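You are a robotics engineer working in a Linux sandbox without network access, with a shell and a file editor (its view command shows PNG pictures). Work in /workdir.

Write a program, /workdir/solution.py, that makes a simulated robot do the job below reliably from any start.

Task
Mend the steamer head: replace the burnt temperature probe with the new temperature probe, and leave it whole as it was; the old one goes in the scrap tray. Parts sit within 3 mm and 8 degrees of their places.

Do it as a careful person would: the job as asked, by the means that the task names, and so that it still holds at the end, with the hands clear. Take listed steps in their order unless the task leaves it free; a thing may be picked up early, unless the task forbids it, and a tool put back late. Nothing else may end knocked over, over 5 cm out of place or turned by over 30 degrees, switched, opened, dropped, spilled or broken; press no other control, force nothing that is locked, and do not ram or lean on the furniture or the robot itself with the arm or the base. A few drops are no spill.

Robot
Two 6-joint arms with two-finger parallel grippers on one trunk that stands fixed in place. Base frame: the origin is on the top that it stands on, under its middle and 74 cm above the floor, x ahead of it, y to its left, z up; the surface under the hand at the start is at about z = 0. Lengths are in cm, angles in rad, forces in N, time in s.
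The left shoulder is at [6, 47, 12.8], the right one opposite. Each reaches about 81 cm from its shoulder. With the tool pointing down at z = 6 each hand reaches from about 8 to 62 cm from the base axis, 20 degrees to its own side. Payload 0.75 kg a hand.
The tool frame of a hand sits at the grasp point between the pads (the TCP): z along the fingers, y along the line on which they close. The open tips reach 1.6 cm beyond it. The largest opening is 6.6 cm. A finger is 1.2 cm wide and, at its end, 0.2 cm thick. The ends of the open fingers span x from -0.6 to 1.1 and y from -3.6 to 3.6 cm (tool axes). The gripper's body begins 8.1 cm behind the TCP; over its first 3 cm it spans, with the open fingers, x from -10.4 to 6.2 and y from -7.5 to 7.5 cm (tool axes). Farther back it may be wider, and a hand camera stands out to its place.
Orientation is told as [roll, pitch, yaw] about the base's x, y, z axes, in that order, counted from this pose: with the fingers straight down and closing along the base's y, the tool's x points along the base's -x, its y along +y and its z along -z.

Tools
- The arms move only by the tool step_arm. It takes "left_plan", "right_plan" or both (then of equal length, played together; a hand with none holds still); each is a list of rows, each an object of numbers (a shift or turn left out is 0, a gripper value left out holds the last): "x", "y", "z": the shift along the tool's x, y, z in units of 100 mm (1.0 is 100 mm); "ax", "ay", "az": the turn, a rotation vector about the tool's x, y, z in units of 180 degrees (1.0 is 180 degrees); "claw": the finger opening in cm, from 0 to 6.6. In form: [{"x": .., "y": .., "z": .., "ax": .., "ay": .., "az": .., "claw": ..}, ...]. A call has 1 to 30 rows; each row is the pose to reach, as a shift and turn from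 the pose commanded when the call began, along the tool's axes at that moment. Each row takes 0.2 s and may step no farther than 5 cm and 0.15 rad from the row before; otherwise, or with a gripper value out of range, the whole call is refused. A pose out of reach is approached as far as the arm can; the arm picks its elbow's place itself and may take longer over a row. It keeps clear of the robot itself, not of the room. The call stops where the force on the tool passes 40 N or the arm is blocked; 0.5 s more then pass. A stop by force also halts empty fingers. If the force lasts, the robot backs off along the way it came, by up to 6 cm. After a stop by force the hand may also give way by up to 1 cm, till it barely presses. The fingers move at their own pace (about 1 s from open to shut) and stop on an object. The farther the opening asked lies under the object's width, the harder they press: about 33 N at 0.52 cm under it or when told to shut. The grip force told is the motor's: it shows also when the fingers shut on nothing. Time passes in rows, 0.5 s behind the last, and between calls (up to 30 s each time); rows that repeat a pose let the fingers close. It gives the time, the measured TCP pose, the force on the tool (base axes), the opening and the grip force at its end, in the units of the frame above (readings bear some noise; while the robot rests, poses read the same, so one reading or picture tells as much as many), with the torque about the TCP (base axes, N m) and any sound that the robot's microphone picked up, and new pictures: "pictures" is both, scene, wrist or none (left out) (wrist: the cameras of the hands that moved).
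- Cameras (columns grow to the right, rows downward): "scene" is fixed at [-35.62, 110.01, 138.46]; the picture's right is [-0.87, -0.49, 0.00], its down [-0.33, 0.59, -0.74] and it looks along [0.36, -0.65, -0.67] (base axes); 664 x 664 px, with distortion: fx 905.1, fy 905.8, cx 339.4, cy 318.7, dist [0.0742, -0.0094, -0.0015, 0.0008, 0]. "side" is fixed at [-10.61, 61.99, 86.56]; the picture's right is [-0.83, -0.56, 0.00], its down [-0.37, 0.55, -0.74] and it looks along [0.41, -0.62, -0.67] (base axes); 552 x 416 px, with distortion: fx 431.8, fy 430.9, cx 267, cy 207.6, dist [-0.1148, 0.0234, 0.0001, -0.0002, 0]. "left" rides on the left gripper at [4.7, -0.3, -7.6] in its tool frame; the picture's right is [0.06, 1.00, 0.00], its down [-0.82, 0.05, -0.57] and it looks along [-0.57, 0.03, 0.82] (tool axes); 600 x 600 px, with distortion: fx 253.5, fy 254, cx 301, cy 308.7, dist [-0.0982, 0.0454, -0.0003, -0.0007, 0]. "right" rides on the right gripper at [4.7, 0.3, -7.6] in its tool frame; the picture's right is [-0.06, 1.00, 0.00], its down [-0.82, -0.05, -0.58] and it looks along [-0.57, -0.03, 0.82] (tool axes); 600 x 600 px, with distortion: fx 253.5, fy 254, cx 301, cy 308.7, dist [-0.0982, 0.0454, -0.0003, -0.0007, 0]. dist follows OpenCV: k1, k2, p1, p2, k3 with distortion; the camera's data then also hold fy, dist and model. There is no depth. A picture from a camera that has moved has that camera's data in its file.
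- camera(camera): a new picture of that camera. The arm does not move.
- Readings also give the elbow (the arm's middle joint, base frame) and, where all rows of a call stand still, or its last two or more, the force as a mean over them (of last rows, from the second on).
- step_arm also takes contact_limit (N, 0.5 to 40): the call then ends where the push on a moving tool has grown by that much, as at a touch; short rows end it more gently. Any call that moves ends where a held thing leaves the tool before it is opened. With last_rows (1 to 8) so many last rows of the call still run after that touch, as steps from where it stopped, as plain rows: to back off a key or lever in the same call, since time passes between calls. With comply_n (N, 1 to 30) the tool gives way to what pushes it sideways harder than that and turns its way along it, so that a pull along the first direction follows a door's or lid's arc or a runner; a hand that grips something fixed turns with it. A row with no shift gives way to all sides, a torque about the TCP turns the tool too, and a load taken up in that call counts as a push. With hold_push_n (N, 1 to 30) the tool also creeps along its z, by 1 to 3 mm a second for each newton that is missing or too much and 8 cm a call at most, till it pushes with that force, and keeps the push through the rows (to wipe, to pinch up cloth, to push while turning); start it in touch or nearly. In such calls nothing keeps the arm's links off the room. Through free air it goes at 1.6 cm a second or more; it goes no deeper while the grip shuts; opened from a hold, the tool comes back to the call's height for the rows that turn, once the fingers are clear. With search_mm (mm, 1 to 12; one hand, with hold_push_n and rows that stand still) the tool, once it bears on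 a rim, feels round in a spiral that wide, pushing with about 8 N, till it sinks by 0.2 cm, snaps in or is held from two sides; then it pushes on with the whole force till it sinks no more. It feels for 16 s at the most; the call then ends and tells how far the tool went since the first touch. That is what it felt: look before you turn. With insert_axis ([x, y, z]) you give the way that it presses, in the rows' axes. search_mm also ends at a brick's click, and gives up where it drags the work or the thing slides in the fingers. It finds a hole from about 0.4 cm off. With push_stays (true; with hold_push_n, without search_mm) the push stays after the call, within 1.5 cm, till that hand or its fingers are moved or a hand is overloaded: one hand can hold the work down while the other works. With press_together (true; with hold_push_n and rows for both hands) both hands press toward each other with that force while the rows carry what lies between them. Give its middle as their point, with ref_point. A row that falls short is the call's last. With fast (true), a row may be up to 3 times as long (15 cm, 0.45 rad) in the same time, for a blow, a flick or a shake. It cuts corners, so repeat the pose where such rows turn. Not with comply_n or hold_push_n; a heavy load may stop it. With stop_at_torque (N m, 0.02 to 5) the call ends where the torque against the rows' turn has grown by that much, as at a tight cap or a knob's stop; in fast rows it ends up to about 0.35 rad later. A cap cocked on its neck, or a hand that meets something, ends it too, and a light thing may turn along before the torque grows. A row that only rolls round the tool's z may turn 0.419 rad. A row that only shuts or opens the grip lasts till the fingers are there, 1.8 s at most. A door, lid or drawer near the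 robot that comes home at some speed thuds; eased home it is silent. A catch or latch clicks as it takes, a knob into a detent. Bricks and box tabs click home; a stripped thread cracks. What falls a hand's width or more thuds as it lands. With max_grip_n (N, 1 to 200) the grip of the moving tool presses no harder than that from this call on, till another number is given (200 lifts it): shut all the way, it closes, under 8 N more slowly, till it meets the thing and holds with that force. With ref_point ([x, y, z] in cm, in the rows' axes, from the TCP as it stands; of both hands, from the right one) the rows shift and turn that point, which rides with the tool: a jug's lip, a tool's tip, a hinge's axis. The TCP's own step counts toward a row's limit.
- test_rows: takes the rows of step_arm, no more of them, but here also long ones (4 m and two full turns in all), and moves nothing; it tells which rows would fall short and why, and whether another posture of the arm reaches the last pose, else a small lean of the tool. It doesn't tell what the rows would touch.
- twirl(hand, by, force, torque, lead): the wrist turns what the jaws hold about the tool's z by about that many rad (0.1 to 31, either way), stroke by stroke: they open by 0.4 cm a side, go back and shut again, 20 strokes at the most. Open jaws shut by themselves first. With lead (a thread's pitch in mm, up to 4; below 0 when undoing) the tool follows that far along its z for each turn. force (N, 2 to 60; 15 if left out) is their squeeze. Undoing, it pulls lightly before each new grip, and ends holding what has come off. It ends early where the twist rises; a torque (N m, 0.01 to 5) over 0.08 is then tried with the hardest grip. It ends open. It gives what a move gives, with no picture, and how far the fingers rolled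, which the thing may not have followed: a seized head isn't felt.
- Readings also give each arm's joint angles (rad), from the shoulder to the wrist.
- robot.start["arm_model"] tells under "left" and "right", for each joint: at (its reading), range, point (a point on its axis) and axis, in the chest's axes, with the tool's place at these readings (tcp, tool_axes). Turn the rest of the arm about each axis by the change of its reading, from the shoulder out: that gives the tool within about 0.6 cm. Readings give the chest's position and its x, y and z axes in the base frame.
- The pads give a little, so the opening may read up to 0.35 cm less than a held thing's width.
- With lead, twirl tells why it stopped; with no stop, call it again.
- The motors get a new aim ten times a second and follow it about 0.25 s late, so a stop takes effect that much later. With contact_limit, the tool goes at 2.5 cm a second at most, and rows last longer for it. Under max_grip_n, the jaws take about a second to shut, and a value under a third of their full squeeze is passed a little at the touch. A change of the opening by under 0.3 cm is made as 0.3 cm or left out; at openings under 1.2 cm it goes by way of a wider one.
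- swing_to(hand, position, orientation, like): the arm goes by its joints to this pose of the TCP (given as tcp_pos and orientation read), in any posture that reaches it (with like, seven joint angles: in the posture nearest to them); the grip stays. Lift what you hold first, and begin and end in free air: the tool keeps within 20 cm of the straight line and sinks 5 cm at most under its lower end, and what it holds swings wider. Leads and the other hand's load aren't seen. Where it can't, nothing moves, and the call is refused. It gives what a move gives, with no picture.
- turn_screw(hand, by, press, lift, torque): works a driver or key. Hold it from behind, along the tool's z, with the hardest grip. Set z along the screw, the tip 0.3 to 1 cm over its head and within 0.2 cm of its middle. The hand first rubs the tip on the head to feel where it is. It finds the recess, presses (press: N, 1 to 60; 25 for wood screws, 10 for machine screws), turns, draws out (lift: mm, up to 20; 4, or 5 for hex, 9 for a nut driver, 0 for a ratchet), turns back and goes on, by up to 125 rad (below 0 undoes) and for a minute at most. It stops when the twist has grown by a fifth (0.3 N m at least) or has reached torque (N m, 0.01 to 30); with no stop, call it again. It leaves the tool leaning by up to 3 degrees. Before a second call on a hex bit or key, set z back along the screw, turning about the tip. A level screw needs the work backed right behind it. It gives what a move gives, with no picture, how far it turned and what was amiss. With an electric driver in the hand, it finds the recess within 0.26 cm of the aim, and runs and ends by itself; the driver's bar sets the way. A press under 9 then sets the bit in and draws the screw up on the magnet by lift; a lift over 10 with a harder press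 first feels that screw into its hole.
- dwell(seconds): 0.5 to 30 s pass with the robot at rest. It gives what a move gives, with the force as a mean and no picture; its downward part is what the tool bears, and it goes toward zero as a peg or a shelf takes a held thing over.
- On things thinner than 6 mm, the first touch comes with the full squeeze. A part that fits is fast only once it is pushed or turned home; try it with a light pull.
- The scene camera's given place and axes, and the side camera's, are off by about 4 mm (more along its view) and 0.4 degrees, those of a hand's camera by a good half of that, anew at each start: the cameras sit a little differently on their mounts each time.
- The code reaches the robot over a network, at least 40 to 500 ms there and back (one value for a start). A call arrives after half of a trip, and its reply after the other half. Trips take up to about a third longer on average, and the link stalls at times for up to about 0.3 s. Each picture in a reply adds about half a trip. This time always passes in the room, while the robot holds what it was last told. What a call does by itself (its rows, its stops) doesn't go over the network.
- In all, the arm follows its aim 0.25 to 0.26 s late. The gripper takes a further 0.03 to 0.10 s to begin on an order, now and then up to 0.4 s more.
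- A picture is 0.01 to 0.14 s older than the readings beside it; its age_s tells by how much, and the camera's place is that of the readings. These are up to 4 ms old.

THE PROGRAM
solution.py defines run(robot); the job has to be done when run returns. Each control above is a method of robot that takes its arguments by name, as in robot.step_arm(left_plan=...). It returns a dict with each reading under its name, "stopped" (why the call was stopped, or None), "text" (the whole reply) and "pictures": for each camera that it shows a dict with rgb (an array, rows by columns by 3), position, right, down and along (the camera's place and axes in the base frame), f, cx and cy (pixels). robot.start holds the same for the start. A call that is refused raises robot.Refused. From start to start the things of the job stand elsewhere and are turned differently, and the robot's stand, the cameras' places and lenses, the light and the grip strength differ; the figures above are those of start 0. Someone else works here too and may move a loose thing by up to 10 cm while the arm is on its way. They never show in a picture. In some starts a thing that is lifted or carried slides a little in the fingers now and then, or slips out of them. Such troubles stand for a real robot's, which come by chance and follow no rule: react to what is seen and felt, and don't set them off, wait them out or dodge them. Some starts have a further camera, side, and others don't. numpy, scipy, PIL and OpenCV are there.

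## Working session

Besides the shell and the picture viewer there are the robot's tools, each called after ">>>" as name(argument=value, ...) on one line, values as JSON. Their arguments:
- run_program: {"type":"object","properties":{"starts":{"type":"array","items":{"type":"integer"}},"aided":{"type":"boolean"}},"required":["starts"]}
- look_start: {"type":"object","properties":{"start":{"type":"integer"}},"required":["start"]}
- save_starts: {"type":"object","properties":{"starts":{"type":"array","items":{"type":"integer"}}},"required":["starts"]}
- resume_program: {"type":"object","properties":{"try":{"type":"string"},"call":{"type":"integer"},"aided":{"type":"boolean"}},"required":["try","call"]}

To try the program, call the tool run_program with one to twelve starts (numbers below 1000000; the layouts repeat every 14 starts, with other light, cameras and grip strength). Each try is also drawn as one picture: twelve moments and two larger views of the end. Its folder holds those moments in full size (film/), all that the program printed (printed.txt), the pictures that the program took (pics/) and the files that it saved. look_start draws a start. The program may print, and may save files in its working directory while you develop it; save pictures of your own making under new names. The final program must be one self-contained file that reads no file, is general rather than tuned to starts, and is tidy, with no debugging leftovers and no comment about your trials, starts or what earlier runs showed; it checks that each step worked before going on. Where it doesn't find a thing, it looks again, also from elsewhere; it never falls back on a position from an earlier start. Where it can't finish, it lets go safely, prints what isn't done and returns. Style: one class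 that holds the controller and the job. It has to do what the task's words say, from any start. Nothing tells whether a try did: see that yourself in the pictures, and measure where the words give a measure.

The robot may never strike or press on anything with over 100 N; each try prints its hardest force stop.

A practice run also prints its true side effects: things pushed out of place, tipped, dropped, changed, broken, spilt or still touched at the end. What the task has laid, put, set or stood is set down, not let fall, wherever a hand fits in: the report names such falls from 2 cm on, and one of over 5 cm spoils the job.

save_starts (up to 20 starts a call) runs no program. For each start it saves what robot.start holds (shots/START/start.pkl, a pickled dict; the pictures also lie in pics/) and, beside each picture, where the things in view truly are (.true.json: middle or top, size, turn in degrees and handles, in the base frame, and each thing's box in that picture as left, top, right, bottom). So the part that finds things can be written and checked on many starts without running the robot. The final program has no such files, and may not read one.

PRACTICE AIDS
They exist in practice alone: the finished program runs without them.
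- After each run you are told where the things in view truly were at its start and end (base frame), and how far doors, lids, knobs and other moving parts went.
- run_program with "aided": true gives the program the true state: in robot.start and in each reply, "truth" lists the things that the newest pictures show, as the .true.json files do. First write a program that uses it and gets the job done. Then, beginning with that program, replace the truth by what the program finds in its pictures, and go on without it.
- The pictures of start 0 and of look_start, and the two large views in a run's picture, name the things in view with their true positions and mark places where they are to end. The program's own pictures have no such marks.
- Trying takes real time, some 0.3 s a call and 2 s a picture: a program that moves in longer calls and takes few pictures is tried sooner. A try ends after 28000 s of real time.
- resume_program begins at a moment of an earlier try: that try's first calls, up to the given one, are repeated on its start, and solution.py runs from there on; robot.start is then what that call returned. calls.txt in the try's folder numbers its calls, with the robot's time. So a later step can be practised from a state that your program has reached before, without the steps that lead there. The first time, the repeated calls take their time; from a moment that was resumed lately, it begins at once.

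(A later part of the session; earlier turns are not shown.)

```bash
cd /workdir; cat src/a_geo.py src/b_shapes.py src/c_pics.py
```

```text
"""Mend the steamer head: cover off, contact cap off, burnt probe into the scrap tray,
new probe in, cap on, cover on. The right hand does it all, guided by its camera.

Lengths are in cm and angles in rad. Poses are 4x4 matrices. Things are found by laying
the edges of their known shapes over the pictures.
"""
from contextlib import suppress
from dataclasses import dataclass
from itertools import chain, product
from types import SimpleNamespace

import cv2
import numpy as np
from scipy.optimize import least_squares

X, Y, Z = np.eye(3)
inv, norm = np.linalg.inv, np.linalg.norm
TIPS = np.array([.3, 0, 1.4])  # between the finger tips, in the tool frame


# ---------------------------------------------------------------- poses

def frame(position=(0, 0, 0), turn=(0, 0, 0)):
    pose = np.eye(4)
    pose[:3, :3] = cv2.Rodrigues(np.array(turn, float))[0]
    pose[:3, 3] = position
    return pose


def axes_frame(position, x, z):
    """The pose with its z axis along z and its x axis as near to x as can be."""
    z = unit(z)
    y = unit(np.cross(z, x))
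    pose = frame(position)
    pose[:3, :3] = np.column_stack([np.cross(y, z), y, z])
    return pose


def unit(vectors):
    return vectors / np.maximum(norm(vectors, axis=-1, keepdims=True), 1e-9)


def carry(pose, points):
    return np.asarray(points, float) @ pose[:3, :3].T + pose[:3, 3]


def gap(goal, pose):
    """The shift and the turn, in base axes, that take pose to goal."""
    turn = goal[:3, :3] @ pose[:3, :3].T
    sine = (turn - turn.T)[[2, 0, 1], [1, 2, 0]] / 2
    angle = np.arctan2(norm(sine), (np.trace(turn) - 1) / 2)
    return np.r_[goal[:3, 3] - pose[:3, 3], unit(sine) * angle]


def nudged(pose, change):
    moved = frame(turn=change[3:]) @ pose
    moved[:3, 3] = pose[:3, 3] + change[:3]
    return moved


def raised(pose, by):
    return frame(by * Z) @ pose


def hand_pose(tips, yaw=np.pi / 2, lean=0.):
    """The TCP pose that has the finger tips there, pointing down. A positive lean brings
    the camera over the tips, a negative one lowers it beside them."""
    return frame(tips, yaw * Z) @ frame(turn=(np.pi + lean) * Y) @ frame(-TIPS)


def heading(pose):
    return np.arctan2(-pose[0, 1], pose[1, 1])


def tilt(pose):
    return np.arccos(np.clip(pose[2, 2], -1, 1))


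def slant(tcp):
    return np.pi - tilt(tcp)


def effort(tcp):
    """How far the hand is from pointing straight down, with its camera looking along y."""
    return slant(tcp) ** 2 + .3 * np.arccos(np.sin(heading(tcp)))


# ---------------------------------------------------------------- shapes
# An edge mark is four vectors: its point, its tangent, the outward direction, and the
# colour weights whose sum falls on the way out (all zero: any change of colour).

LIGHT, RED, BRASS, WHITE, ANY = np.array(
    [(.33, .33, .33), (1, -1, 0), (.3, .7, -1), (0, .4, .6), (0, 0, 0)])


def marks(points, tangents, outward, colour):
    return np.stack(np.broadcast_arrays(points, tangents, outward, colour), 1).astype(float)


def placed(edge, pose):
    return marks(carry(pose, edge[:, 0]), edge[:, 1] @ pose[:3, :3].T, edge[:, 2] @ pose[:3, :3].T,
                 edge[:, 3])


def outline(circles, z, colour, spacing=.3):
    """Marks round the convex hull of circles (x, y, r), listed counter-clockwise."""
    circles = np.array(circles, float)
    steps = np.roll(circles, -1, 0) - circles
    lengths = np.maximum(np.hypot(*steps.T[:2]), 1e-9)
    normals = np.arctan2(steps[:, 1], steps[:, 0]) - np.arccos(-steps[:, 2] / lengths)
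    found = []
    for i, circle in enumerate(circles):
        span = (normals[i] - normals[i - 1]) % (2 * np.pi) or 2 * np.pi
        found += [(*circle, normals[i - 1] + span * t) for t in spread(span * circle[2] / spacing)]
        found += [(*circle + t * steps[i], normals[i]) for t in spread(lengths[i] / spacing)]
    x, y, r, angle = np.transpose(found)
    outward = np.c_[np.cos(angle), np.sin(angle), 0 * angle]
    points = np.c_[x, y, z + 0 * x] + r[:, None] * outward
    return marks(points, np.cross(Z, outward), outward, colour)


def spread(count):
    count = round(count)
    return (np.arange(count) + .5) / max(count, 1)


def box(x0, x1, y0, y1, r=0.):
    return [(x1 - r, y0 + r, r), (x1 - r, y1 - r, r), (x0 + r, y1 - r, r), (x0 + r, y0 + r, r)]


def dee(half_width, back, corner, nose, nose_radius):
    side, y = half_width - corner, back + corner
    return [(side, y, corner), (0, nose - nose_radius, nose_radius), (-side, y, corner)]


def beyond(border, points):
    """How far the points lie outside a level, convex outline."""
    return (points @ border[:, 2].T - (border[:, 0] * border[:, 2]).sum(1)).max(1)


def sight(edge, eye, z):
    """Where the lines of sight to the marks pass the height z."""
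    points = edge[:, 0]
    return points + (eye - points) * ((z - points[:, 2]) / (eye[2] - points[:, 2]))[:, None]


def far_side(edge, eye):
    return edge[((eye - edge[:, 0]) * edge[:, 2]).sum(1) < 0]


def near_side(edge, eye):
    return edge[((eye - edge[:, 0]) * edge[:, 2]).sum(1) > 0]


# The head's frame is on the table under the probe's bore, with y towards the nose.
# The cover's frame is the head's when the cover is home.
FLOOR_Z, PROBE_SEAT_Z, CAP_SEAT_Z, BORE_Z = 1.3, 1.45, 2.6, 3.37
COVER_FOOT_Z, RIM_Z, TOP_Z, HANDLE_Z = 4.5, 4.91, 7.32, 8.66
MAT = outline(box(-8.4, 8.4, -12.39, 13.36), .3, RED, .6)
RIM_IN = outline(dee(5.98, -8.8, 1.6, 9.4, 5.22), RIM_Z, -LIGHT, .6)
RIM_OUT = outline(dee(6.31, -9.13, 1.92, 9.72, 5.54), RIM_Z, WHITE, .6)
PLATE_PARTS = [outline([(0, 0, 2.275)], 1.47, BRASS)] + [
    outline([(0, 0, 1.22), (x, y, .69)], 1.47, BRASS)
    for x, y in ((-2.96, -4.35), (1.19, -3.96), (-2.37, 4.16))]
PLATE = np.concatenate([
    part[np.all([beyond(other, part[:, 0]) > .15 for other in PLATE_PARTS if other is not part], 0)]
    for part in PLATE_PARTS])
TERMINAL = outline(box(-1.28, 1.28, 7, 8.52), 2.94, LIGHT)
COVER_TOP = outline(dee(6.67, -9.49, 2.3, 10.09, 5.92), TOP_Z, ANY, .6)
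HANDLE, HANDLE_FOOT = (outline(box(-.78, .78, -2.7, 2.78, .2), z, RED, .15)
                       for z in (HANDLE_Z, TOP_Z))
VENTS = np.concatenate([outline(box(-2.18, 2.18, y - .108, y + .108), TOP_Z, -LIGHT, .4)
                        for y in -7.614 + .593 * np.arange(6)])

TRAY_Z, TRAY_FLOOR_Z = 2.2, .4
TRAY_RIM, TRAY_FOOT = (outline(box(-5.5, 5.5, -4.25, 4.25, 1.), z, RED - LIGHT, .5) for z in (TRAY_Z, 0))
TRAY_INSIDE = outline([(0, 0, 1.5)], TRAY_FLOOR_Z, ANY)[:, 0]

# Turned parts: (radius, height) from the foot up.
CAP = np.array([(0, 0), (1.48, 0), (1.48, .87), (1.08, 1.35), (1.08, 3.82), (.94, 3.99), (0, 3.99)])
STUB = np.array([(0, 0), (.25, 0), (.25, 1.72), (.14, 1.88), (0, 1.88)])
WIRE = np.array([(0, 1.9), (.14, 1.9), (.14, 2.6), (0, 2.6)])
STUBS = [frame((x, 0, 2.99), -np.pi / 2 * X) for x in (-.39, .39)]
PROBE = np.array([(0, 0), (.22, 0), (.37, .18), (.37, 1.6), (.49, 1.65), (.58, 1.87), (.58, 4.13),
                  (.49, 4.24), (.2, 4.25), (.2, 4.61), (.1, 4.69), (0, 4.69)])
CAP_TOP = outline([(0, 0, 1.08)], 3.82, ANY, .15)
RING_Z, RING_WIDTH = 3.65, .29

# How the hand may lean from the axis of a part, and spin about it, to grip it.
CAP_LEANS, CAP_SPINS = [0, .25, -.25, .5, -.5, .7, -.7], [0, .3, -.3, .6, -.6]
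FISHING_LEANS = np.outer([np.pi / 2, 1.25, 1.9, .95], [1, -1]).ravel()
PROBE_SPINS = np.arange(24) * np.pi / 12

# The finger on the +y side, measured from half the opening: lines of its outline.
FINGER = np.array([
    [(.5, -.01, 1.406), (.072, -.004, 1.42), (0, -1, 0)],
    [(.891, .209, 1.47), (1.319, 1.099, -.628), (0, 0, 1)],
    [(-.204, .035, 1.064), (-1.334, .351, -2), (0, -1, 0)]])


def hand_points(opening):
    """Corners of the fingers and of the gripper's body, in the tool frame."""
    tip = np.array([(-.1, 0, 1.4), (.7, 0, 1.4), (-.1, .25, 1.4), (.7, .25, 1.4)])
    root = np.array([(-1.7, .4, -3), (1.8, .4, -3), (-1.7, 2, -3), (1.8, 2, -3)])
    finger = np.concatenate(np.linspace(tip, root, 9)) + opening / 2 * Y
    body = [(x, y, -7.4) for x in np.linspace(-10.4, 6.2, 9) for y in np.linspace(-7.5, 7.5, 9)]
    return np.concatenate([finger, finger * [1, -1, 1], body])


def lying(way):
    """The poses of a probe that lies over the origin with its top that way, either side up."""
    return [axes_frame(.58 * Z - 2.6 * way, side * np.cross(way, Z), way) for side in (1, -1)]


def within(profile, points):
    radius = np.interp(points[..., 2], profile[1:-1, 1], profile[1:-1, 0], 0, 0)
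    return norm(points[..., :2], axis=-1) < radius - .03


def cover_height(points):
    """The height of the parked cover under points in its frame."""
    return np.select([beyond(HANDLE, points) < .4, beyond(COVER_TOP, points) < .3],
                     [HANDLE_Z - COVER_FOOT_Z, TOP_Z - COVER_FOOT_Z], 0)


def head_height(points):
    """The height of the open head, or of the table, under points in the head's frame."""
    x, y = points[:, :2].T
    radius = np.hypot(x, y)
    return np.select([beyond(RIM_OUT, points) > .3, beyond(RIM_IN, points) > -.1, radius < 1,
                      radius < 1.6, (x > 2.2) & (y < -2.6), (abs(x) < 1.4) & (y > 6.9)],
                     [.3 * (beyond(MAT, points) < 0), RIM_Z, BORE_Z, CAP_SEAT_Z, 4, 3], FLOOR_Z)


def mat_edges(eye, z):
    clear = beyond(COVER_TOP, sight(MAT, eye, z)) > .3
    x, y = MAT[:, 0, :2].T
    bare = ~((y < -12) & (x > -2.5)) & ~((y > 13) & (abs(x) < 2.5))
    return MAT[clear & bare & (beyond(COVER_TOP, sight(MAT, eye, 3)) > .3)]


def cover_edges(eye):
    vents = VENTS[beyond(HANDLE, sight(VENTS, eye, HANDLE_Z)) > .2]
    return np.concatenate([far_side(COVER_TOP, eye), far_side(HANDLE, eye),
                           near_side(HANDLE_FOOT, eye), vents])


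def closed_head_edges(eye):
    return np.concatenate([mat_edges(eye, TOP_Z), cover_edges(eye)])


def open_head_edges(eye):
    inner = np.concatenate([PLATE, far_side(TERMINAL, eye)])
    seen = beyond(RIM_IN, sight(inner, eye, RIM_Z)) < -.2
    for z, radius in ((2.6, 1.7), (3.4, 1.7), (5, 1.3), (6.6, 1.3)):
        seen &= norm(sight(inner, eye, z)[:, :2], axis=1) > radius
    return np.concatenate([mat_edges(eye, RIM_Z), RIM_IN, far_side(RIM_OUT, eye), inner[seen]])


def tray_edges(eye):
    return np.concatenate([far_side(TRAY_RIM, eye), near_side(TRAY_FOOT, eye)])


def finger_edges(opening):
    return np.concatenate([
        marks((a + np.outer(spread(count), b - a) + opening / 2 * Y) * side, (b - a) * side,
              out * side, -LIGHT)
        for (a, b, out), count in zip(FINGER, (6, 12, 14)) for side in (X + Y + Z, X - Y + Z)])


def silhouette(profile, eye, colour):
    """Marks on the outer contour of a turned part, as seen from eye."""
    radius, z = profile.T
    distance, bearing = np.hypot(*eye[:2]), np.arctan2(eye[1], eye[0])
    steps = np.diff(profile, axis=0)
    faces = unit(steps[:, ::-1] * [1, -1])
    found = []
    for start, step, (sideways, upward) in zip(profile, steps, faces):
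        cosine = (start[0] * sideways - (eye[2] - start[1]) * upward) / (distance * sideways + 1e-9)
        for angle in bearing + np.arccos(cosine) * np.array([1, -1]) if abs(cosine) < 1 else ():
            out = np.array([np.cos(angle), np.sin(angle), 0])
            found += [((start[0] + t * step[0]) * out + (start[1] + t * step[1]) * Z,
                       step[0] * out + step[1] * Z, sideways * out + upward * Z, colour)
                      for t in spread(norm(step) / .2)]
    found = [np.reshape(found, (-1, 4, 3))]
    for i in range(1, len(profile) - 1):
        ring = outline([(0, 0, radius[i])], z[i], colour, .18)
        below, above = (face[0] * ring[:, 2] + face[1] * Z for face in faces[i - 1:i + 1])
        facing = [((eye - ring[:, 0]) * side).sum(1) for side in (below, above)]
        ring[:, 2] = below + above
        found.append(ring[facing[0] * facing[1] < 0])
    found = np.concatenate(found)
    return found[clear_of(profile, found[:, 0], eye)]


def clear_of(profile, points, eye, behind=5):
    """Which lines of sight to the points, and that far behind them, miss the turned part."""
    line = points[:, None] + unit(eye - points)[:, None] * np.arange(-behind, 5, .2)[:, None]
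    return ~within(profile, line).any(1)


def cap_edges(eye):
    stubs, wires = [], []
    for pose in STUBS:
        local = carry(inv(pose), eye)
        stubs.append(placed(silhouette(STUB, local, -LIGHT), pose))
        wire = silhouette(WIRE, local, RED)
        wires.append(placed(wire[wire[:, 1, 2] != 0], pose))
    found = np.concatenate([silhouette(CAP, eye, -LIGHT)] + stubs)
    for profile, pose in [(CAP, np.eye(4))] + [(STUB, pose) for pose in STUBS]:
        found = found[clear_of(profile, carry(inv(pose), found[:, 0]), carry(inv(pose), eye))]
    wires = np.concatenate(wires)
    top = near_side(CAP_TOP, eye) if eye[2] > 4.5 else CAP_TOP[:0]
    return np.concatenate([found, top, wires[clear_of(CAP, wires[:, 0], eye, behind=0)]])


def burnt_probe_edges(eye):
    return silhouette(PROBE, eye, -LIGHT)


def new_probe_edges(eye):
    found = [silhouette(PROBE, eye, ANY)]
    for way in (-1, 1):
        ring = outline([(0, 0, .6)], RING_Z + way * RING_WIDTH / 2, RED, .12)
        ring = ring[(unit(eye - ring[:, 0]) * ring[:, 2]).sum(1) > .15]
        ring[:, 2] = way * Z
        found.append(ring)
    return np.concatenate(found)


# ---------------------------------------------------------------- pictures

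def project(view, points, pose=np.eye(4)):
    """Pixels of points given in the frame pose."""
    local = carry(inv(view.camera) @ pose, points)
    x, y = np.moveaxis(local[..., :2] / np.maximum(local[..., 2:], 1e-3), -1, 0)
    k1, k2, p1, p2, k3 = view.distortion
    r = x * x + y * y
    gain = 1 + r * (k1 + r * (k2 + r * k3))
    bent = np.stack([x * gain + 2 * p1 * x * y + p2 * (r + 2 * x * x),
                     y * gain + 2 * p2 * x * y + p1 * (r + 2 * y * y)], -1)
    return bent * view.lens.diagonal()[:2] + view.lens[:2, 2]


def on_level(view, pixels, z):
    """The points at the height z that the pixels show."""
    flat = cv2.undistortPoints(np.reshape(pixels, (-1, 1, 2)).astype(float), view.lens,
                               view.distortion)[:, 0]
    rays = np.c_[flat, np.ones(len(flat))] @ view.camera[:3, :3].T
    eye = view.camera[:3, 3]
    return eye + rays * ((z - eye[2]) / np.minimum(rays[:, 2], -1e-3))[:, None]


def sample(image, pixels):
    pixels = np.clip(pixels, -9999, 9999).astype(np.float32)
    return cv2.remap(image, pixels[..., 0], pixels[..., 1], cv2.INTER_LINEAR)


def find_edges(view, edge, pose, reach):
    """Search across each visible mark for its edge: gives the marks' points, their normals
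    in the picture, the pixels found, and whether an edge was there at all."""
    pixels = project(view, edge[:, 0], pose)
    seen = sample(view.free, pixels[None])[0] > 250
    edge, pixels = edge[seen], pixels[seen]
    if not len(edge):
        return edge[:, 0], pixels, pixels, seen[seen]
    along = unit(project(view, edge[:, 0] + .01 * edge[:, 1], pose) - pixels)
    normals = along[:, ::-1] * [1, -1]
    outward = project(view, edge[:, 0] + .01 * edge[:, 2], pose) - pixels
    normals *= np.sign((outward * normals).sum(1))[:, None]
    steps = np.arange(-reach - 1.5, reach + 1.6, .5)
    line = pixels[:, None] + steps[:, None] * normals[:, None]
    colours = np.mean([sample(view.image, line + side * along[:, None]) for side in (-1.5, 0, 1.5)], 0)
    change, steps = colours[:, :-4] - colours[:, 4:], steps[2:-2]
    fall = np.where(edge[:, 3].any(1)[:, None], (change * edge[:, None, 3]).sum(2),
                    norm(change, axis=2) / 1.7)
    peaks = (fall[:, 1:-1] >= fall[:, :-2]) & (fall[:, 1:-1] > fall[:, 2:]) & (fall[:, 1:-1] > 3)
    peak = np.argmax(peaks * fall[:, 1:-1] * np.exp(-(steps[1:-1] / reach) ** 2), 1)
    index = np.arange(len(edge))
    a, b, c = (fall[index, peak + k] for k in range(3))
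    offsets = steps[peak + 1] + .25 * np.clip((a - c) / np.minimum(a - 2 * b + c, -1e-6), -1, 1)
    return edge[:, 0], normals, pixels + offsets[:, None] * normals, peaks[index, peak]


def fit(views, shape, guess, doubt, reach, pivot=None, tries=1):
    """Refine the pose of a shape in the views. doubt is how far the guess may be off along
    and about the axes of pivot (the guess itself if none), reach how many pixels to search.
    Also gives how many of the visible marks then lie on an edge, and their share."""
    pivot = guess if pivot is None else pivot
    local, doubt = inv(pivot) @ guess, np.repeat(doubt, 6 // len(doubt))

    def posed(change):
        return pivot @ frame(change[:3], change[3:]) @ local

    def misses(change, found):
        pose = posed(change)
        return np.concatenate([((project(view, points, pose) - pixels) * normals).sum(1)
                               for view, (points, normals, pixels, _) in zip(views, found)])

    def refine(change):
        for width in np.geomspace(reach, 2.5, 5):
            pose = posed(change)
            found = [find_edges(view, (shape or view.shape)((inv(pose) @ view.camera)[:3, 3]),
                                pose, width) for view in views]
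            real, miss = np.concatenate([item[3] for item in found]), misses(change, found)
            slope = np.column_stack([misses(change + step, found) - miss
                                     for step in np.eye(6) * 1e-4]) * 1e4
            for _ in range(3):
                weighted = slope.T * real / (1 + (miss / (width / 5)) ** 2)
                change = change - np.linalg.solve(weighted @ slope + np.diag(doubt ** -2),
                                                  weighted @ miss + change / doubt ** 2)
                miss = misses(change, found)
        hits = np.sum(real * np.exp(-miss ** 2))
        return SimpleNamespace(change=change, pose=posed(change), hits=hits,
                               share=hits / max(len(real), 1))

    starts = np.random.default_rng(0).normal(size=(tries, 6)) * doubt * .7
    starts[0] = 0
    found = best(map(refine, starts))
    if tries > 1 and found.share > .3:
        hops = np.diag(doubt)[:3]
        found = best([found, *map(refine, found.change + np.r_[hops, -hops])])
    return found


def best(fits, share=0, hits=0):
    """The best of the fits that are that good, or None."""
    return max((found for found in fits if found.share >= share and found.hits >= hits),
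               key=lambda found: found.hits * found.share, default=None)


def make_view(picture, opening):
    """A picture with its lens, and a mask of what the fingers leave free."""
    rgb = np.asarray(picture['rgb'])
    rows, columns = np.indices(rgb.shape[:2])
    down, across = rows - picture['cy'], columns - picture['cx']
    free = np.hypot(down, across) < 350
    free[:8] = free[-8:] = free[:, :8] = free[:, -8:] = False
    slot = 12 * opening - 3 + np.maximum(down + 24, 0) * (.03 + .06 * opening)
    free &= (abs(across - 5 - .06 * down) < slot) | (down < -68 + .2 * (abs(across) - 12 * opening))
    return SimpleNamespace(
        image=cv2.GaussianBlur(rgb.astype(np.float32), (0, 0), .7),
        free=free.astype(np.uint8) * 255, opening=opening,
        lens=np.array([[picture['f'], 0, picture['cx']], [0, picture['fy'], picture['cy']], Z]),
        distortion=np.array(picture['dist'], float),
        camera=axes_frame(picture['position'], picture['right'], np.array(picture['along'])))


def patches(view, mask, z):
    """The patches of a mask as rectangles at the height z: the pose of each on the table,
    with y along its longer side, its length and its width."""
    mask = (mask & (view.free > 0)).astype(np.uint8)
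    for contour in cv2.findContours(mask, cv2.RETR_EXTERNAL, cv2.CHAIN_APPROX_NONE)[0]:
        if len(contour) > 5:
            points = on_level(view, contour, z)[:, :2].astype(np.float32)
            (x, y), sides, angle = cv2.minAreaRect(points)
            yaw = np.radians(angle - 90 * (sides[0] > sides[1]))
            if x < 52 and norm((x, y) - view.camera[:2, 3]) < 32:
                yield frame((x, y, 0), yaw * Z), max(sides), min(sides)


def reddish(view, low, high):
    """Where green is between these shares of red; pink is left out."""
    red, green, blue = np.moveaxis(view.image, 2, 0)
    return ((green > low * red) & (green < high * red) & (red - green > 18)
            & (blue < green + .1 * red))


def cover_guesses(view, heights=(-COVER_FOOT_Z, -1.5, 1.5)):
    """Poses of the cover at each orange patch that is as large as its handle."""
    for height in heights:
        for pose, length, width in patches(view, reddish(view, .3, .66), height + HANDLE_Z - .4):
            if 4 < length < 8.5 and 1 < width < 3.5:
                yield raised(pose, height)
                yield raised(pose, height) @ frame(turn=np.pi * Z)


def tray_guesses(view):
    """Poses of the tray at each solid patch of deep red that may be it or a part of it."""
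    mask = reddish(view, 0, .42)
    for pose, length, width in patches(view, mask, TRAY_Z / 2):
        middle = sample(mask.astype(np.float32), project(view, TRAY_INSIDE, pose)[None]).mean()
        if 6 < length < 17 and 3.5 < width < 13 and middle > .5:
            yield pose
            yield pose @ frame(turn=np.pi / 2 * Z)


def redness(colours):
    return (colours[..., 0] - colours[..., 1:].max(-1)) / (colours[..., 0] + 15)


def looks_new(view, pose):
    """Whether a probe at that pose has a pale body and a red ring."""
    facing = .59 * unit(carry(inv(pose), view.camera[:3, 3]) * [1, 1, 0])
    pixels = project(view, np.outer([RING_Z, 2, 2.35, 2.7], Z) + facing, pose)
    colours = sample(view.image, pixels[None])[0]
    red = redness(colours)
    return red[1:].max() < min(red[0] - .13, .25) and colours[1:, 1].min() > 1.15 * colours[0, 1]


def new_probe_guesses(view):
    """Poses of the probe, standing or lying, at each red streak as large as its ring."""
    mask = cv2.morphologyEx(redness(view.image), cv2.MORPH_TOPHAT, np.ones((11, 11))) > .13
    for pose, length, width in patches(view, mask, RING_Z):
        if .6 < length < 2 and width < 1.1:
            yield frame(pose[:3, 3] + .4 * unit((pose[:3, 3] - view.camera[:3, 3]) * [1, 1, 0]))
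    for z in (.7, FLOOR_Z + .7):
        for pose, length, width in patches(view, mask, z + .3):
            if .7 < length < 2 and width < .9:
                for side in (1, -1):
                    yield pose @ frame(z * Z, side * np.pi / 2 * Y) @ frame(-RING_Z * Z)


def dark_guesses(views, profile, middles, axes, count=12):
    """Of the given middles and axes of a dark, turned part, the poses that the views bear
    out best: dark all over, and lighter all round."""
    length = profile[-1, 1]
    heights = length * np.linspace(.1, .9, 5)
    radii = np.interp(heights, profile[1:-1, 1], profile[1:-1, 0])[:, None]
    spines = middles[:, None] + (heights - length / 2)[:, None] * axes[:, None]
    score = 0
    for view in views:
        light = np.log(np.where(view.free > 0, view.image.mean(2), 50) + 10)
        ray = unit(middles - view.camera[:3, 3])
        side = unit(np.cross(axes, ray))[:, None]
        ahead = np.cross(ray, side[:, 0]) * .35
        bulge = ahead / .35 * abs((axes * ray).sum(1))[:, None]
        ends = np.stack([middles + way * (axes * length / 2 + ahead + bulge * radii[end])
                         for way, end in ((1, -1), (-1, 0))], 1)
        inside = np.concatenate([spines + k * radii * side for k in (-.65, 0, .65)], 1)
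        around = np.concatenate([spines + k * (radii + .3) * side for k in (-1, 1)] + [ends], 1)
        inside, around = (sample(light, project(view, points)) for points in (inside, around))
        level = inside.mean(1) + inside.std(1)
        score = score + np.clip(around - level[:, None], -.3, .5).mean(1) - .3 * level
    for _ in range(count):
        top = np.argmax(score)
        yield axes_frame(middles[top] - axes[top] * length / 2, X + .01 * Y, axes[top])
        score[(norm(middles - middles[top], axis=1) < 1) & (axes @ axes[top] > .85)] = -np.inf


@dataclass(eq=False)
class Part:
    name: str
    edges: object               # gives its edge marks as seen from a point
    guesses: object             # gives poses at which it may show in a view
    middle: np.ndarray
    share: float                # the least part of its edges that must show
    slack: float                # how far one view may correct its place
    width: float = 0            # the opening of the fingers on it
    grip: float = 0             # the height of their tips on it
    aloft: float = 0            # the height at which it is carried
    profile: np.ndarray = None
    pose: np.ndarray = None     # where it last was
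    rest: np.ndarray = None     # where it can be set down after a mishap
    seated: bool = False
    tried: tuple = ()           # the poses at which it has been looked for
```

```bash
cd /workdir; cat src/d_arm.py src/e_job.py
```

```text
# ---------------------------------------------------------------- the robot and its job

class Mishap(Exception):
    """Something went amiss; the step is begun again, with a new look."""


class ProbeSwap:
    JOINTS = [0, 1, 3, 4, 5, 6]
    STIFFNESS = np.array([30, 30, 35, 10, 10, 5]) * 1e3  # N cm per rad

    def __init__(self, robot):
        self.robot = robot
        self.model = robot.start['arm_model']['right']
        self.chest = frame(robot.start['chest position'])
        self.chest[:3, :3] = np.transpose(robot.start['chest axes'])
        self.heard = ''
        self.take_reading(robot.start)
        self.aim = self.joints                  # the joint angles last commanded
        self.bias = np.zeros(6)                 # true minus read joint angles
        self.sag = np.radians([-.1, -.3, -.1, .3, -.1, -.1])    # aim minus reading at rest ...
        self.play = np.radians([.18, .5, .4, .22, .35, .17])    # ... give or take the friction
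        self.way = np.zeros(6)                  # the way each joint last turned
        self.mount = inv(self.tcp) @ make_view(robot.start['pictures']['right'], 0).camera
        self.shoulder = carry(self.chest, self.model['point'][1])
        self.album = []                         # the latest views
        self.head, self.head_edges = None, closed_head_edges
        self.cover = Part('head cover', cover_edges, cover_guesses, 8 * Z, .55, .4, 1.52, 7.65, 3.4)
        self.cap = Part('contact cap', cap_edges, None, 2 * Z, .4, .12, 2.02, 2.3, 7.1, CAP)
        self.old = Part('burnt probe', burnt_probe_edges, None, 2.4 * Z, .35, .12, 1.06, 2.7, 6.2, PROBE)
        self.new = Part('new probe', new_probe_edges, new_probe_guesses, 2.4 * Z, .5, .12, 1.06, 2.9, 6.6,
                        PROBE)
        self.tray = Part('scrap tray', tray_edges, tray_guesses, Z, .5, .4)
        self.held = self.hold = None            # the part in the hand, and its pose there

    # ---- the arm

    def kinematics(self, joints):
        """The TCP pose at these joint angles, the Jacobian, and where the elbow is."""
        model, pose, points, axes = self.model, self.chest, [], []
        for index, angle in zip(self.JOINTS, joints):
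            point, axis = np.array(model['point'][index]), unit(np.array(model['axis'][index]))
            points.append(carry(pose, point))
            axes.append(pose[:3, :3] @ axis)
            pose = pose @ frame(point, axis * (angle - model['at'][index])) @ frame(-point)
        tool_axes = np.array(model['tool_axes'])
        pose = pose @ axes_frame(model['tcp'], tool_axes[0], tool_axes[2])
        return pose, np.c_[np.cross(axes, pose[:3, 3] - points), axes].T, points[2]

    def joints_for(self, goal, joints):
        for _ in range(12):
            pose, jacobian, _ = self.kinematics(joints)
            step = np.linalg.solve(jacobian, gap(goal, pose))
            joints = joints + step / max(1, norm(step) / .5)
            if norm(step) < 1e-4:
                break
        return joints

    @property
    def tcp(self):
        return self.kinematics(self.joints + self.bias)[0]

    def take_reading(self, reply):
        roll, pitch, yaw = reply['right_orientation']
        pose = (frame(reply['right_tcp_pos'], yaw * Z) @ frame(turn=pitch * Y)
                @ frame(turn=roll * X) @ frame(turn=np.pi * Y))
        self.joints = self.joints_for(pose, np.array(reply['right_joint angles'])[self.JOINTS])
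        self.opening = reply['right_opening']
        self.heard += str(reply.get('heard') or '')
        self.reply = reply

    def send(self, aims, claw=None, **options):
        """Play rows of joint aims; false if the call was stopped."""
        for first in range(0, len(aims), 30):
            aim, origin, rows = self.aim, inv(self.kinematics(self.aim)[0]), []
            for self.aim in aims[first:first + 30]:
                change = gap(origin @ self.kinematics(self.aim)[0], np.eye(4))
                values = np.r_[change[:3] / 10, change[3:] / np.pi].tolist()
                rows.append(dict(zip(('x', 'y', 'z', 'ax', 'ay', 'az'), values)))
                if claw is not None:
                    rows[-1]['claw'] = claw
            try:
                self.take_reading(self.robot.step_arm(right_plan=rows, **options))
            except self.robot.Refused as refusal:
                self.aim = aim
                raise Mishap(f'a move was refused ({refusal})') from None
            if self.reply['stopped']:
                self.aim = self.joints
            if self.held and self.opening < self.held.width - .4 or 'left' in str(self.reply['stopped']):
                raise Mishap('a part slipped out of the fingers')
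            if self.reply['stopped']:
                return False
        return True

    def move(self, goal, step=3., claw=None, free=True):
        """Go straight to a true pose, taking up the play of each joint as it turns back."""
        start, joints = self.tcp, self.joints + self.bias
        change = gap(goal, start)
        count = int(max(norm(change[:3]) / step, norm(change[3:]) / .1)) + 1
        aims, reached, run = [self.aim], joints, np.zeros(6)
        for part in np.r_[np.arange(1, count) / count, 1 - .3 / count, 1]:
            joints = self.joints_for(nudged(start, part * change), joints)
            turning = abs(joints - reached) > .0006
            way = np.where(turning, np.sign(joints - reached), self.way)
            run = run * (way == self.way) + turning * abs(joints - reached)
            self.way, reached = way, np.where(turning, joints, reached)
            aims.append(np.where(turning, joints - self.bias + self.sag + self.play * way, aims[-1]))
        done = self.send(aims[1:] + aims[-1:], claw)
        if free:
            if not done:
                raise Mishap('the hand met something on its way')
            short = (run > 0) * np.clip(reached - self.bias - self.joints, -.008, .008)
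            self.sag = self.sag + .5 * short
            self.play = np.clip(self.play + .12 * short * self.way, .001, .015)
        return done

    def settle(self, goal, step=3., tolerance=.15, point=TIPS):
        """Move, then correct till the point (in the tool frame) is where goal has it."""
        for _ in range(5):
            self.move(goal, step)
            if (norm(carry(goal, point) - carry(self.tcp, point)) < tolerance
                    and norm(gap(goal, self.tcp)[3:]) < .02):
                break

    def travel(self, goal, height=11.5, claw=None):
        """Go across with the finger tips at least that high, unless goal is close by."""
        start = self.tcp
        if norm(carry(goal, TIPS)[:2] - carry(start, TIPS)[:2]) > 2.5:
            for pose in (start, goal):
                lacking = height - carry(pose, TIPS)[2]
                if lacking > .3:
                    self.move(raised(pose, lacking))
        self.move(goal, claw=claw)

    def reaches(self, goal):
        """Whether the arm takes this pose with its elbow and its wrist well bent, and with
        the elbow clear of the wall beside the table."""
        bearing = self.bearing(goal[:3, 3])
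        roll = (bearing - heading(goal) + np.pi) % (2 * np.pi) - np.pi
        joints = self.joints_for(goal, np.array([bearing, .3, 1.6, 0, 1, roll]))
        low, high = np.transpose(self.model['range'])[:, self.JOINTS]
        pose, _, elbow = self.kinematics(joints)
        return (norm(gap(goal, pose)) < .01 and joints[2] > .8 and joints[4] > .3
                and np.all(elbow[:2] > self.shoulder[:2] - (15, 5.5))
                and np.all((joints > low + .15) & (joints < high - .15)))

    def bearing(self, point):
        return np.arctan2(*(point - self.shoulder)[1::-1])

    def lower(self, goal, past):
        """Feel straight down towards goal and at most that far past it, till something bears
        the hand. Gives how far over goal that was."""
        height = self.tcp[2, 3] - goal[2, 3]
        while height > -past:
            height -= .6 if height > 1.2 else .3
            if not self.move(raised(goal, height), free=False):
                break
            if self.tcp[2, 3] - goal[2, 3] > height + .4:
                break
        return self.tcp[2, 3] - goal[2, 3]

    def press(self, goal, limit):
        """Push straight down over goal, ever harder, till something snaps or the force that
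        is read nears the limit; then ease off. True if it snapped."""
        force = 7
        while 'snap' not in self.heard and force < 1.6 * limit:
            force += 5
            joints = self.joints_for(raised(goal, self.tcp[2, 3] - goal[2, 3]), self.joints + self.bias)
            torques = -force * self.kinematics(joints)[1][2]
            aim = joints - self.bias + self.sag + torques / self.STIFFNESS
            if not self.send([aim] * 3) or norm(self.reply['right_wrist_force']) > limit:
                break
        self.relax()
        return 'snap' in self.heard

    def relax(self):
        aim = self.joints + self.sag
        self.send([(self.aim + aim) / 2, aim])

    def fingers(self, opening, force=200):
        return self.send([self.aim] * 3, opening, max_grip_n=force)

    # ---- the camera

    def snapshot(self):
        self.send([self.aim], pictures='wrist')
        view = make_view(self.reply['pictures']['right'], self.opening)
        view.tcp = self.tcp
        view.camera = view.tcp @ self.mount
        return view

    def look(self):
        """A new view. Where it shows the head, that corrects the joint readings."""
        view = self.snapshot()
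        if self.head_edges and norm(carry(view.tcp, TIPS)[:2] - self.head[:2, 3]) < 11:
            found = fit([view], self.head_edges, self.head, (.25, .015), 9, view.camera, 12)
            found = fit([view], self.head_edges, found.pose, (.25, .015), 3, view.camera)
            if found.share > .55 and found.hits > 70:
                self.correct(view, found.pose)
        self.album = self.album[-11:] + [view]
        return view

    def correct(self, view, head_seen):
        view.tcp = self.head @ inv(head_seen) @ view.tcp
        view.camera = view.tcp @ self.mount
        self.bias = self.joints_for(view.tcp, self.joints + self.bias) - self.joints

    def calibrate_camera(self):
        """Find where the camera truly sits on the hand, from the outline of the fingers."""
        views = []
        for opening in (1.5, 4, 6.6):
            self.fingers(opening)
            view = self.snapshot()
            view.free[:], view.camera = 255, self.mount
            view.shape = lambda eye, opening=self.opening: finger_edges(opening)
            views.append(view)
        found = fit(views, None, np.eye(4), (.2, .2, .5, .004, .004, .004), 14, self.mount, 8)
        if found.share < .5:
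            raise Mishap('the fingers do not show clearly')
        self.mount = inv(found.pose) @ self.mount

    # ---- finding things

    def sweep(self):
        """Go through the poses from which the table is searched."""
        for y, z, lean in ((-10, 13, -.45), (2, 13, -.45), (-38, 19, 0), (-24, 19, -.2),
                           (-18, 13, -.45), (-46, 19, 0), (-4, 19, 0), (11, 13, -.6)):
            for x in (35, 22):
                pose = hand_pose((x, y, z), lean=lean)
                if self.reaches(pose):
                    self.travel(pose, 13, None if self.held else 6.6)
                    yield

    def head_in(self, view):
        """The pose at which the closed head shows in a view, or None."""
        fits = [fit([view], closed_head_edges, guess, (.4, .035), 12, view.camera, 10)
                for guess in cover_guesses(view, [0])]
        found = best(fits, .6, 120)
        return found and fit([view], closed_head_edges, found.pose, (.4, .035), 3, view.camera).pose

    def survey(self):
        """Find the head, and with it the errors of the joint readings."""
        self.travel(hand_pose((30, -25, 20), 0))
        self.calibrate_camera()
        for _ in chain([None], self.sweep()):
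            head = self.head_in(self.snapshot())
            if head is not None:
                break
        else:
            raise Mishap('the steamer head was not found')
        head, sightings = frame((*head[:2, 3], 0), heading(head) * Z), []
        for tips, yaw in (((-2, -6, 18), 0), ((-2, 8, 18), 0), ((-9, 3, 19), np.pi / 2)):
            self.travel(head @ hand_pose(tips, yaw))
            view = self.snapshot()
            seen = self.head_in(view)
            if seen is not None:
                sightings.append((view, seen, self.joints))
        if not sightings or sightings[-1][0] is not view:
            raise Mishap('the steamer head does not show clearly')

        def strain(change):
            """Small where one small set of joint errors explains all the sightings."""
            pose = head @ frame((*change[:2], 0), change[2] * Z)
            biases = np.array([self.joints_for(pose @ inv(seen) @ view.tcp, joints) - joints
                               for view, seen, joints in sightings]) * [4, 3, 2, 1, 1, 1]
            return np.r_[biases.mean(0), 10 * (biases - biases.mean(0)).ravel()]

        change = least_squares(strain, np.zeros(3)).x
        self.head = self.cover.pose = head @ frame((*change[:2], 0), change[2] * Z)
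        self.cap.pose, self.old.pose = raised(self.head, CAP_SEAT_Z), raised(self.head, PROBE_SEAT_Z)
        for view, seen, _ in sightings:
            self.correct(view, seen)
            self.album.append(view)
        return True

    def doubt(self, part, pose):
        """How far a rough pose of the part may be off, along and about its own axes."""
        if part is self.tray:
            return 1.2, 1.2, .1, .01, .01, .25
        if part is self.cover:
            return .6, .6, .8, .15, .15, .12
        if part is self.cap:
            return .5, .5, .3, .15, .15, .2
        if tilt(pose) < .1:
            return .4, .4, .15, .02, .02, .001
        return .4, .4, .4, .15, .15, .001

    def spot(self, part, views, guesses):
        """The best fit of a part near one of the guesses, or None."""
        fits = [fit(views, part.edges, guess, self.doubt(part, guess), 9, tries=8) for guess in guesses]
        if part is self.new:
            fits = [found for found in fits if any(looks_new(view, found.pose) for view in views)]
        return best(fits, part.share * .8, 20)

    def inspect(self, part, hint):
        """Two views of a place, from different sides."""
        middle = carry(hint, part.middle)
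        bearing, views = self.bearing(middle), []
        height = max(middle[2] + 5.5, 9) + 5 * (part is self.tray)
        for yaw in (bearing - .7, min(bearing + .7, np.pi / 2)):
            for lean, back in ((-.25, 0), (0, 0), (0, -4), (0, -8), (-.45, 2), (-.6, 6), (-.7, 12)):
                tips = np.r_[middle[:2], height] - back * frame(turn=bearing * Z)[:3, 0]
                tips[0] = min(tips[0], 39)
                if self.reaches(hand_pose(tips, yaw, lean)):
                    self.travel(hand_pose(tips, yaw, lean), claw=None if self.held else 6.6)
                    views.append(self.look())
                    break
        return views

    def confirm(self, part, views, hint):
        """The pose of the part near the hint if every view bears it out, else None."""
        rough = views and self.spot(part, views, [hint])
        if rough:
            fits = [self.refit(part, view, rough.pose) for view in views]
            shares = [found.share / part.share for found in fits]
            if np.mean(shares) > 1 and min(shares) > .75:
                return fits[-1].pose

    def refit(self, part, view, pose):
        return fit([view], part.edges, pose, (part.slack, part.slack / 15), 6, tries=4)

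    def hints(self, part):
        """Poses at which the part may be: where it last was, where it shows plainly, and
        last where it seems to show."""
        faint = []
        if part.pose is not None:
            yield part.pose
        for view in chain(self.album[::-1], (self.look() for _ in self.sweep())):
            found = part.guesses and self.spot(part, [view], part.guesses(view))
            if found and found.share > part.share + .08 and found.hits > 35:
                yield found.pose
            elif found:
                faint.append(found)
        for found in sorted(faint, key=lambda found: -found.hits * found.share)[:5]:
            yield found.pose

    def locate(self, part):
        """Find a part and see it from two sides; gives its pose."""
        for hint in self.hints(part):
            if all(norm(gap(hint, old)) > 1 for old in part.tried):
                part.tried += (hint,)
                pose = self.confirm(part, self.inspect(part, hint), hint)
                if pose is not None:
                    part.pose, part.tried = pose, ()
                    return pose
        part.tried = ()
        raise Mishap(f'the {part.name} was not found')
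```

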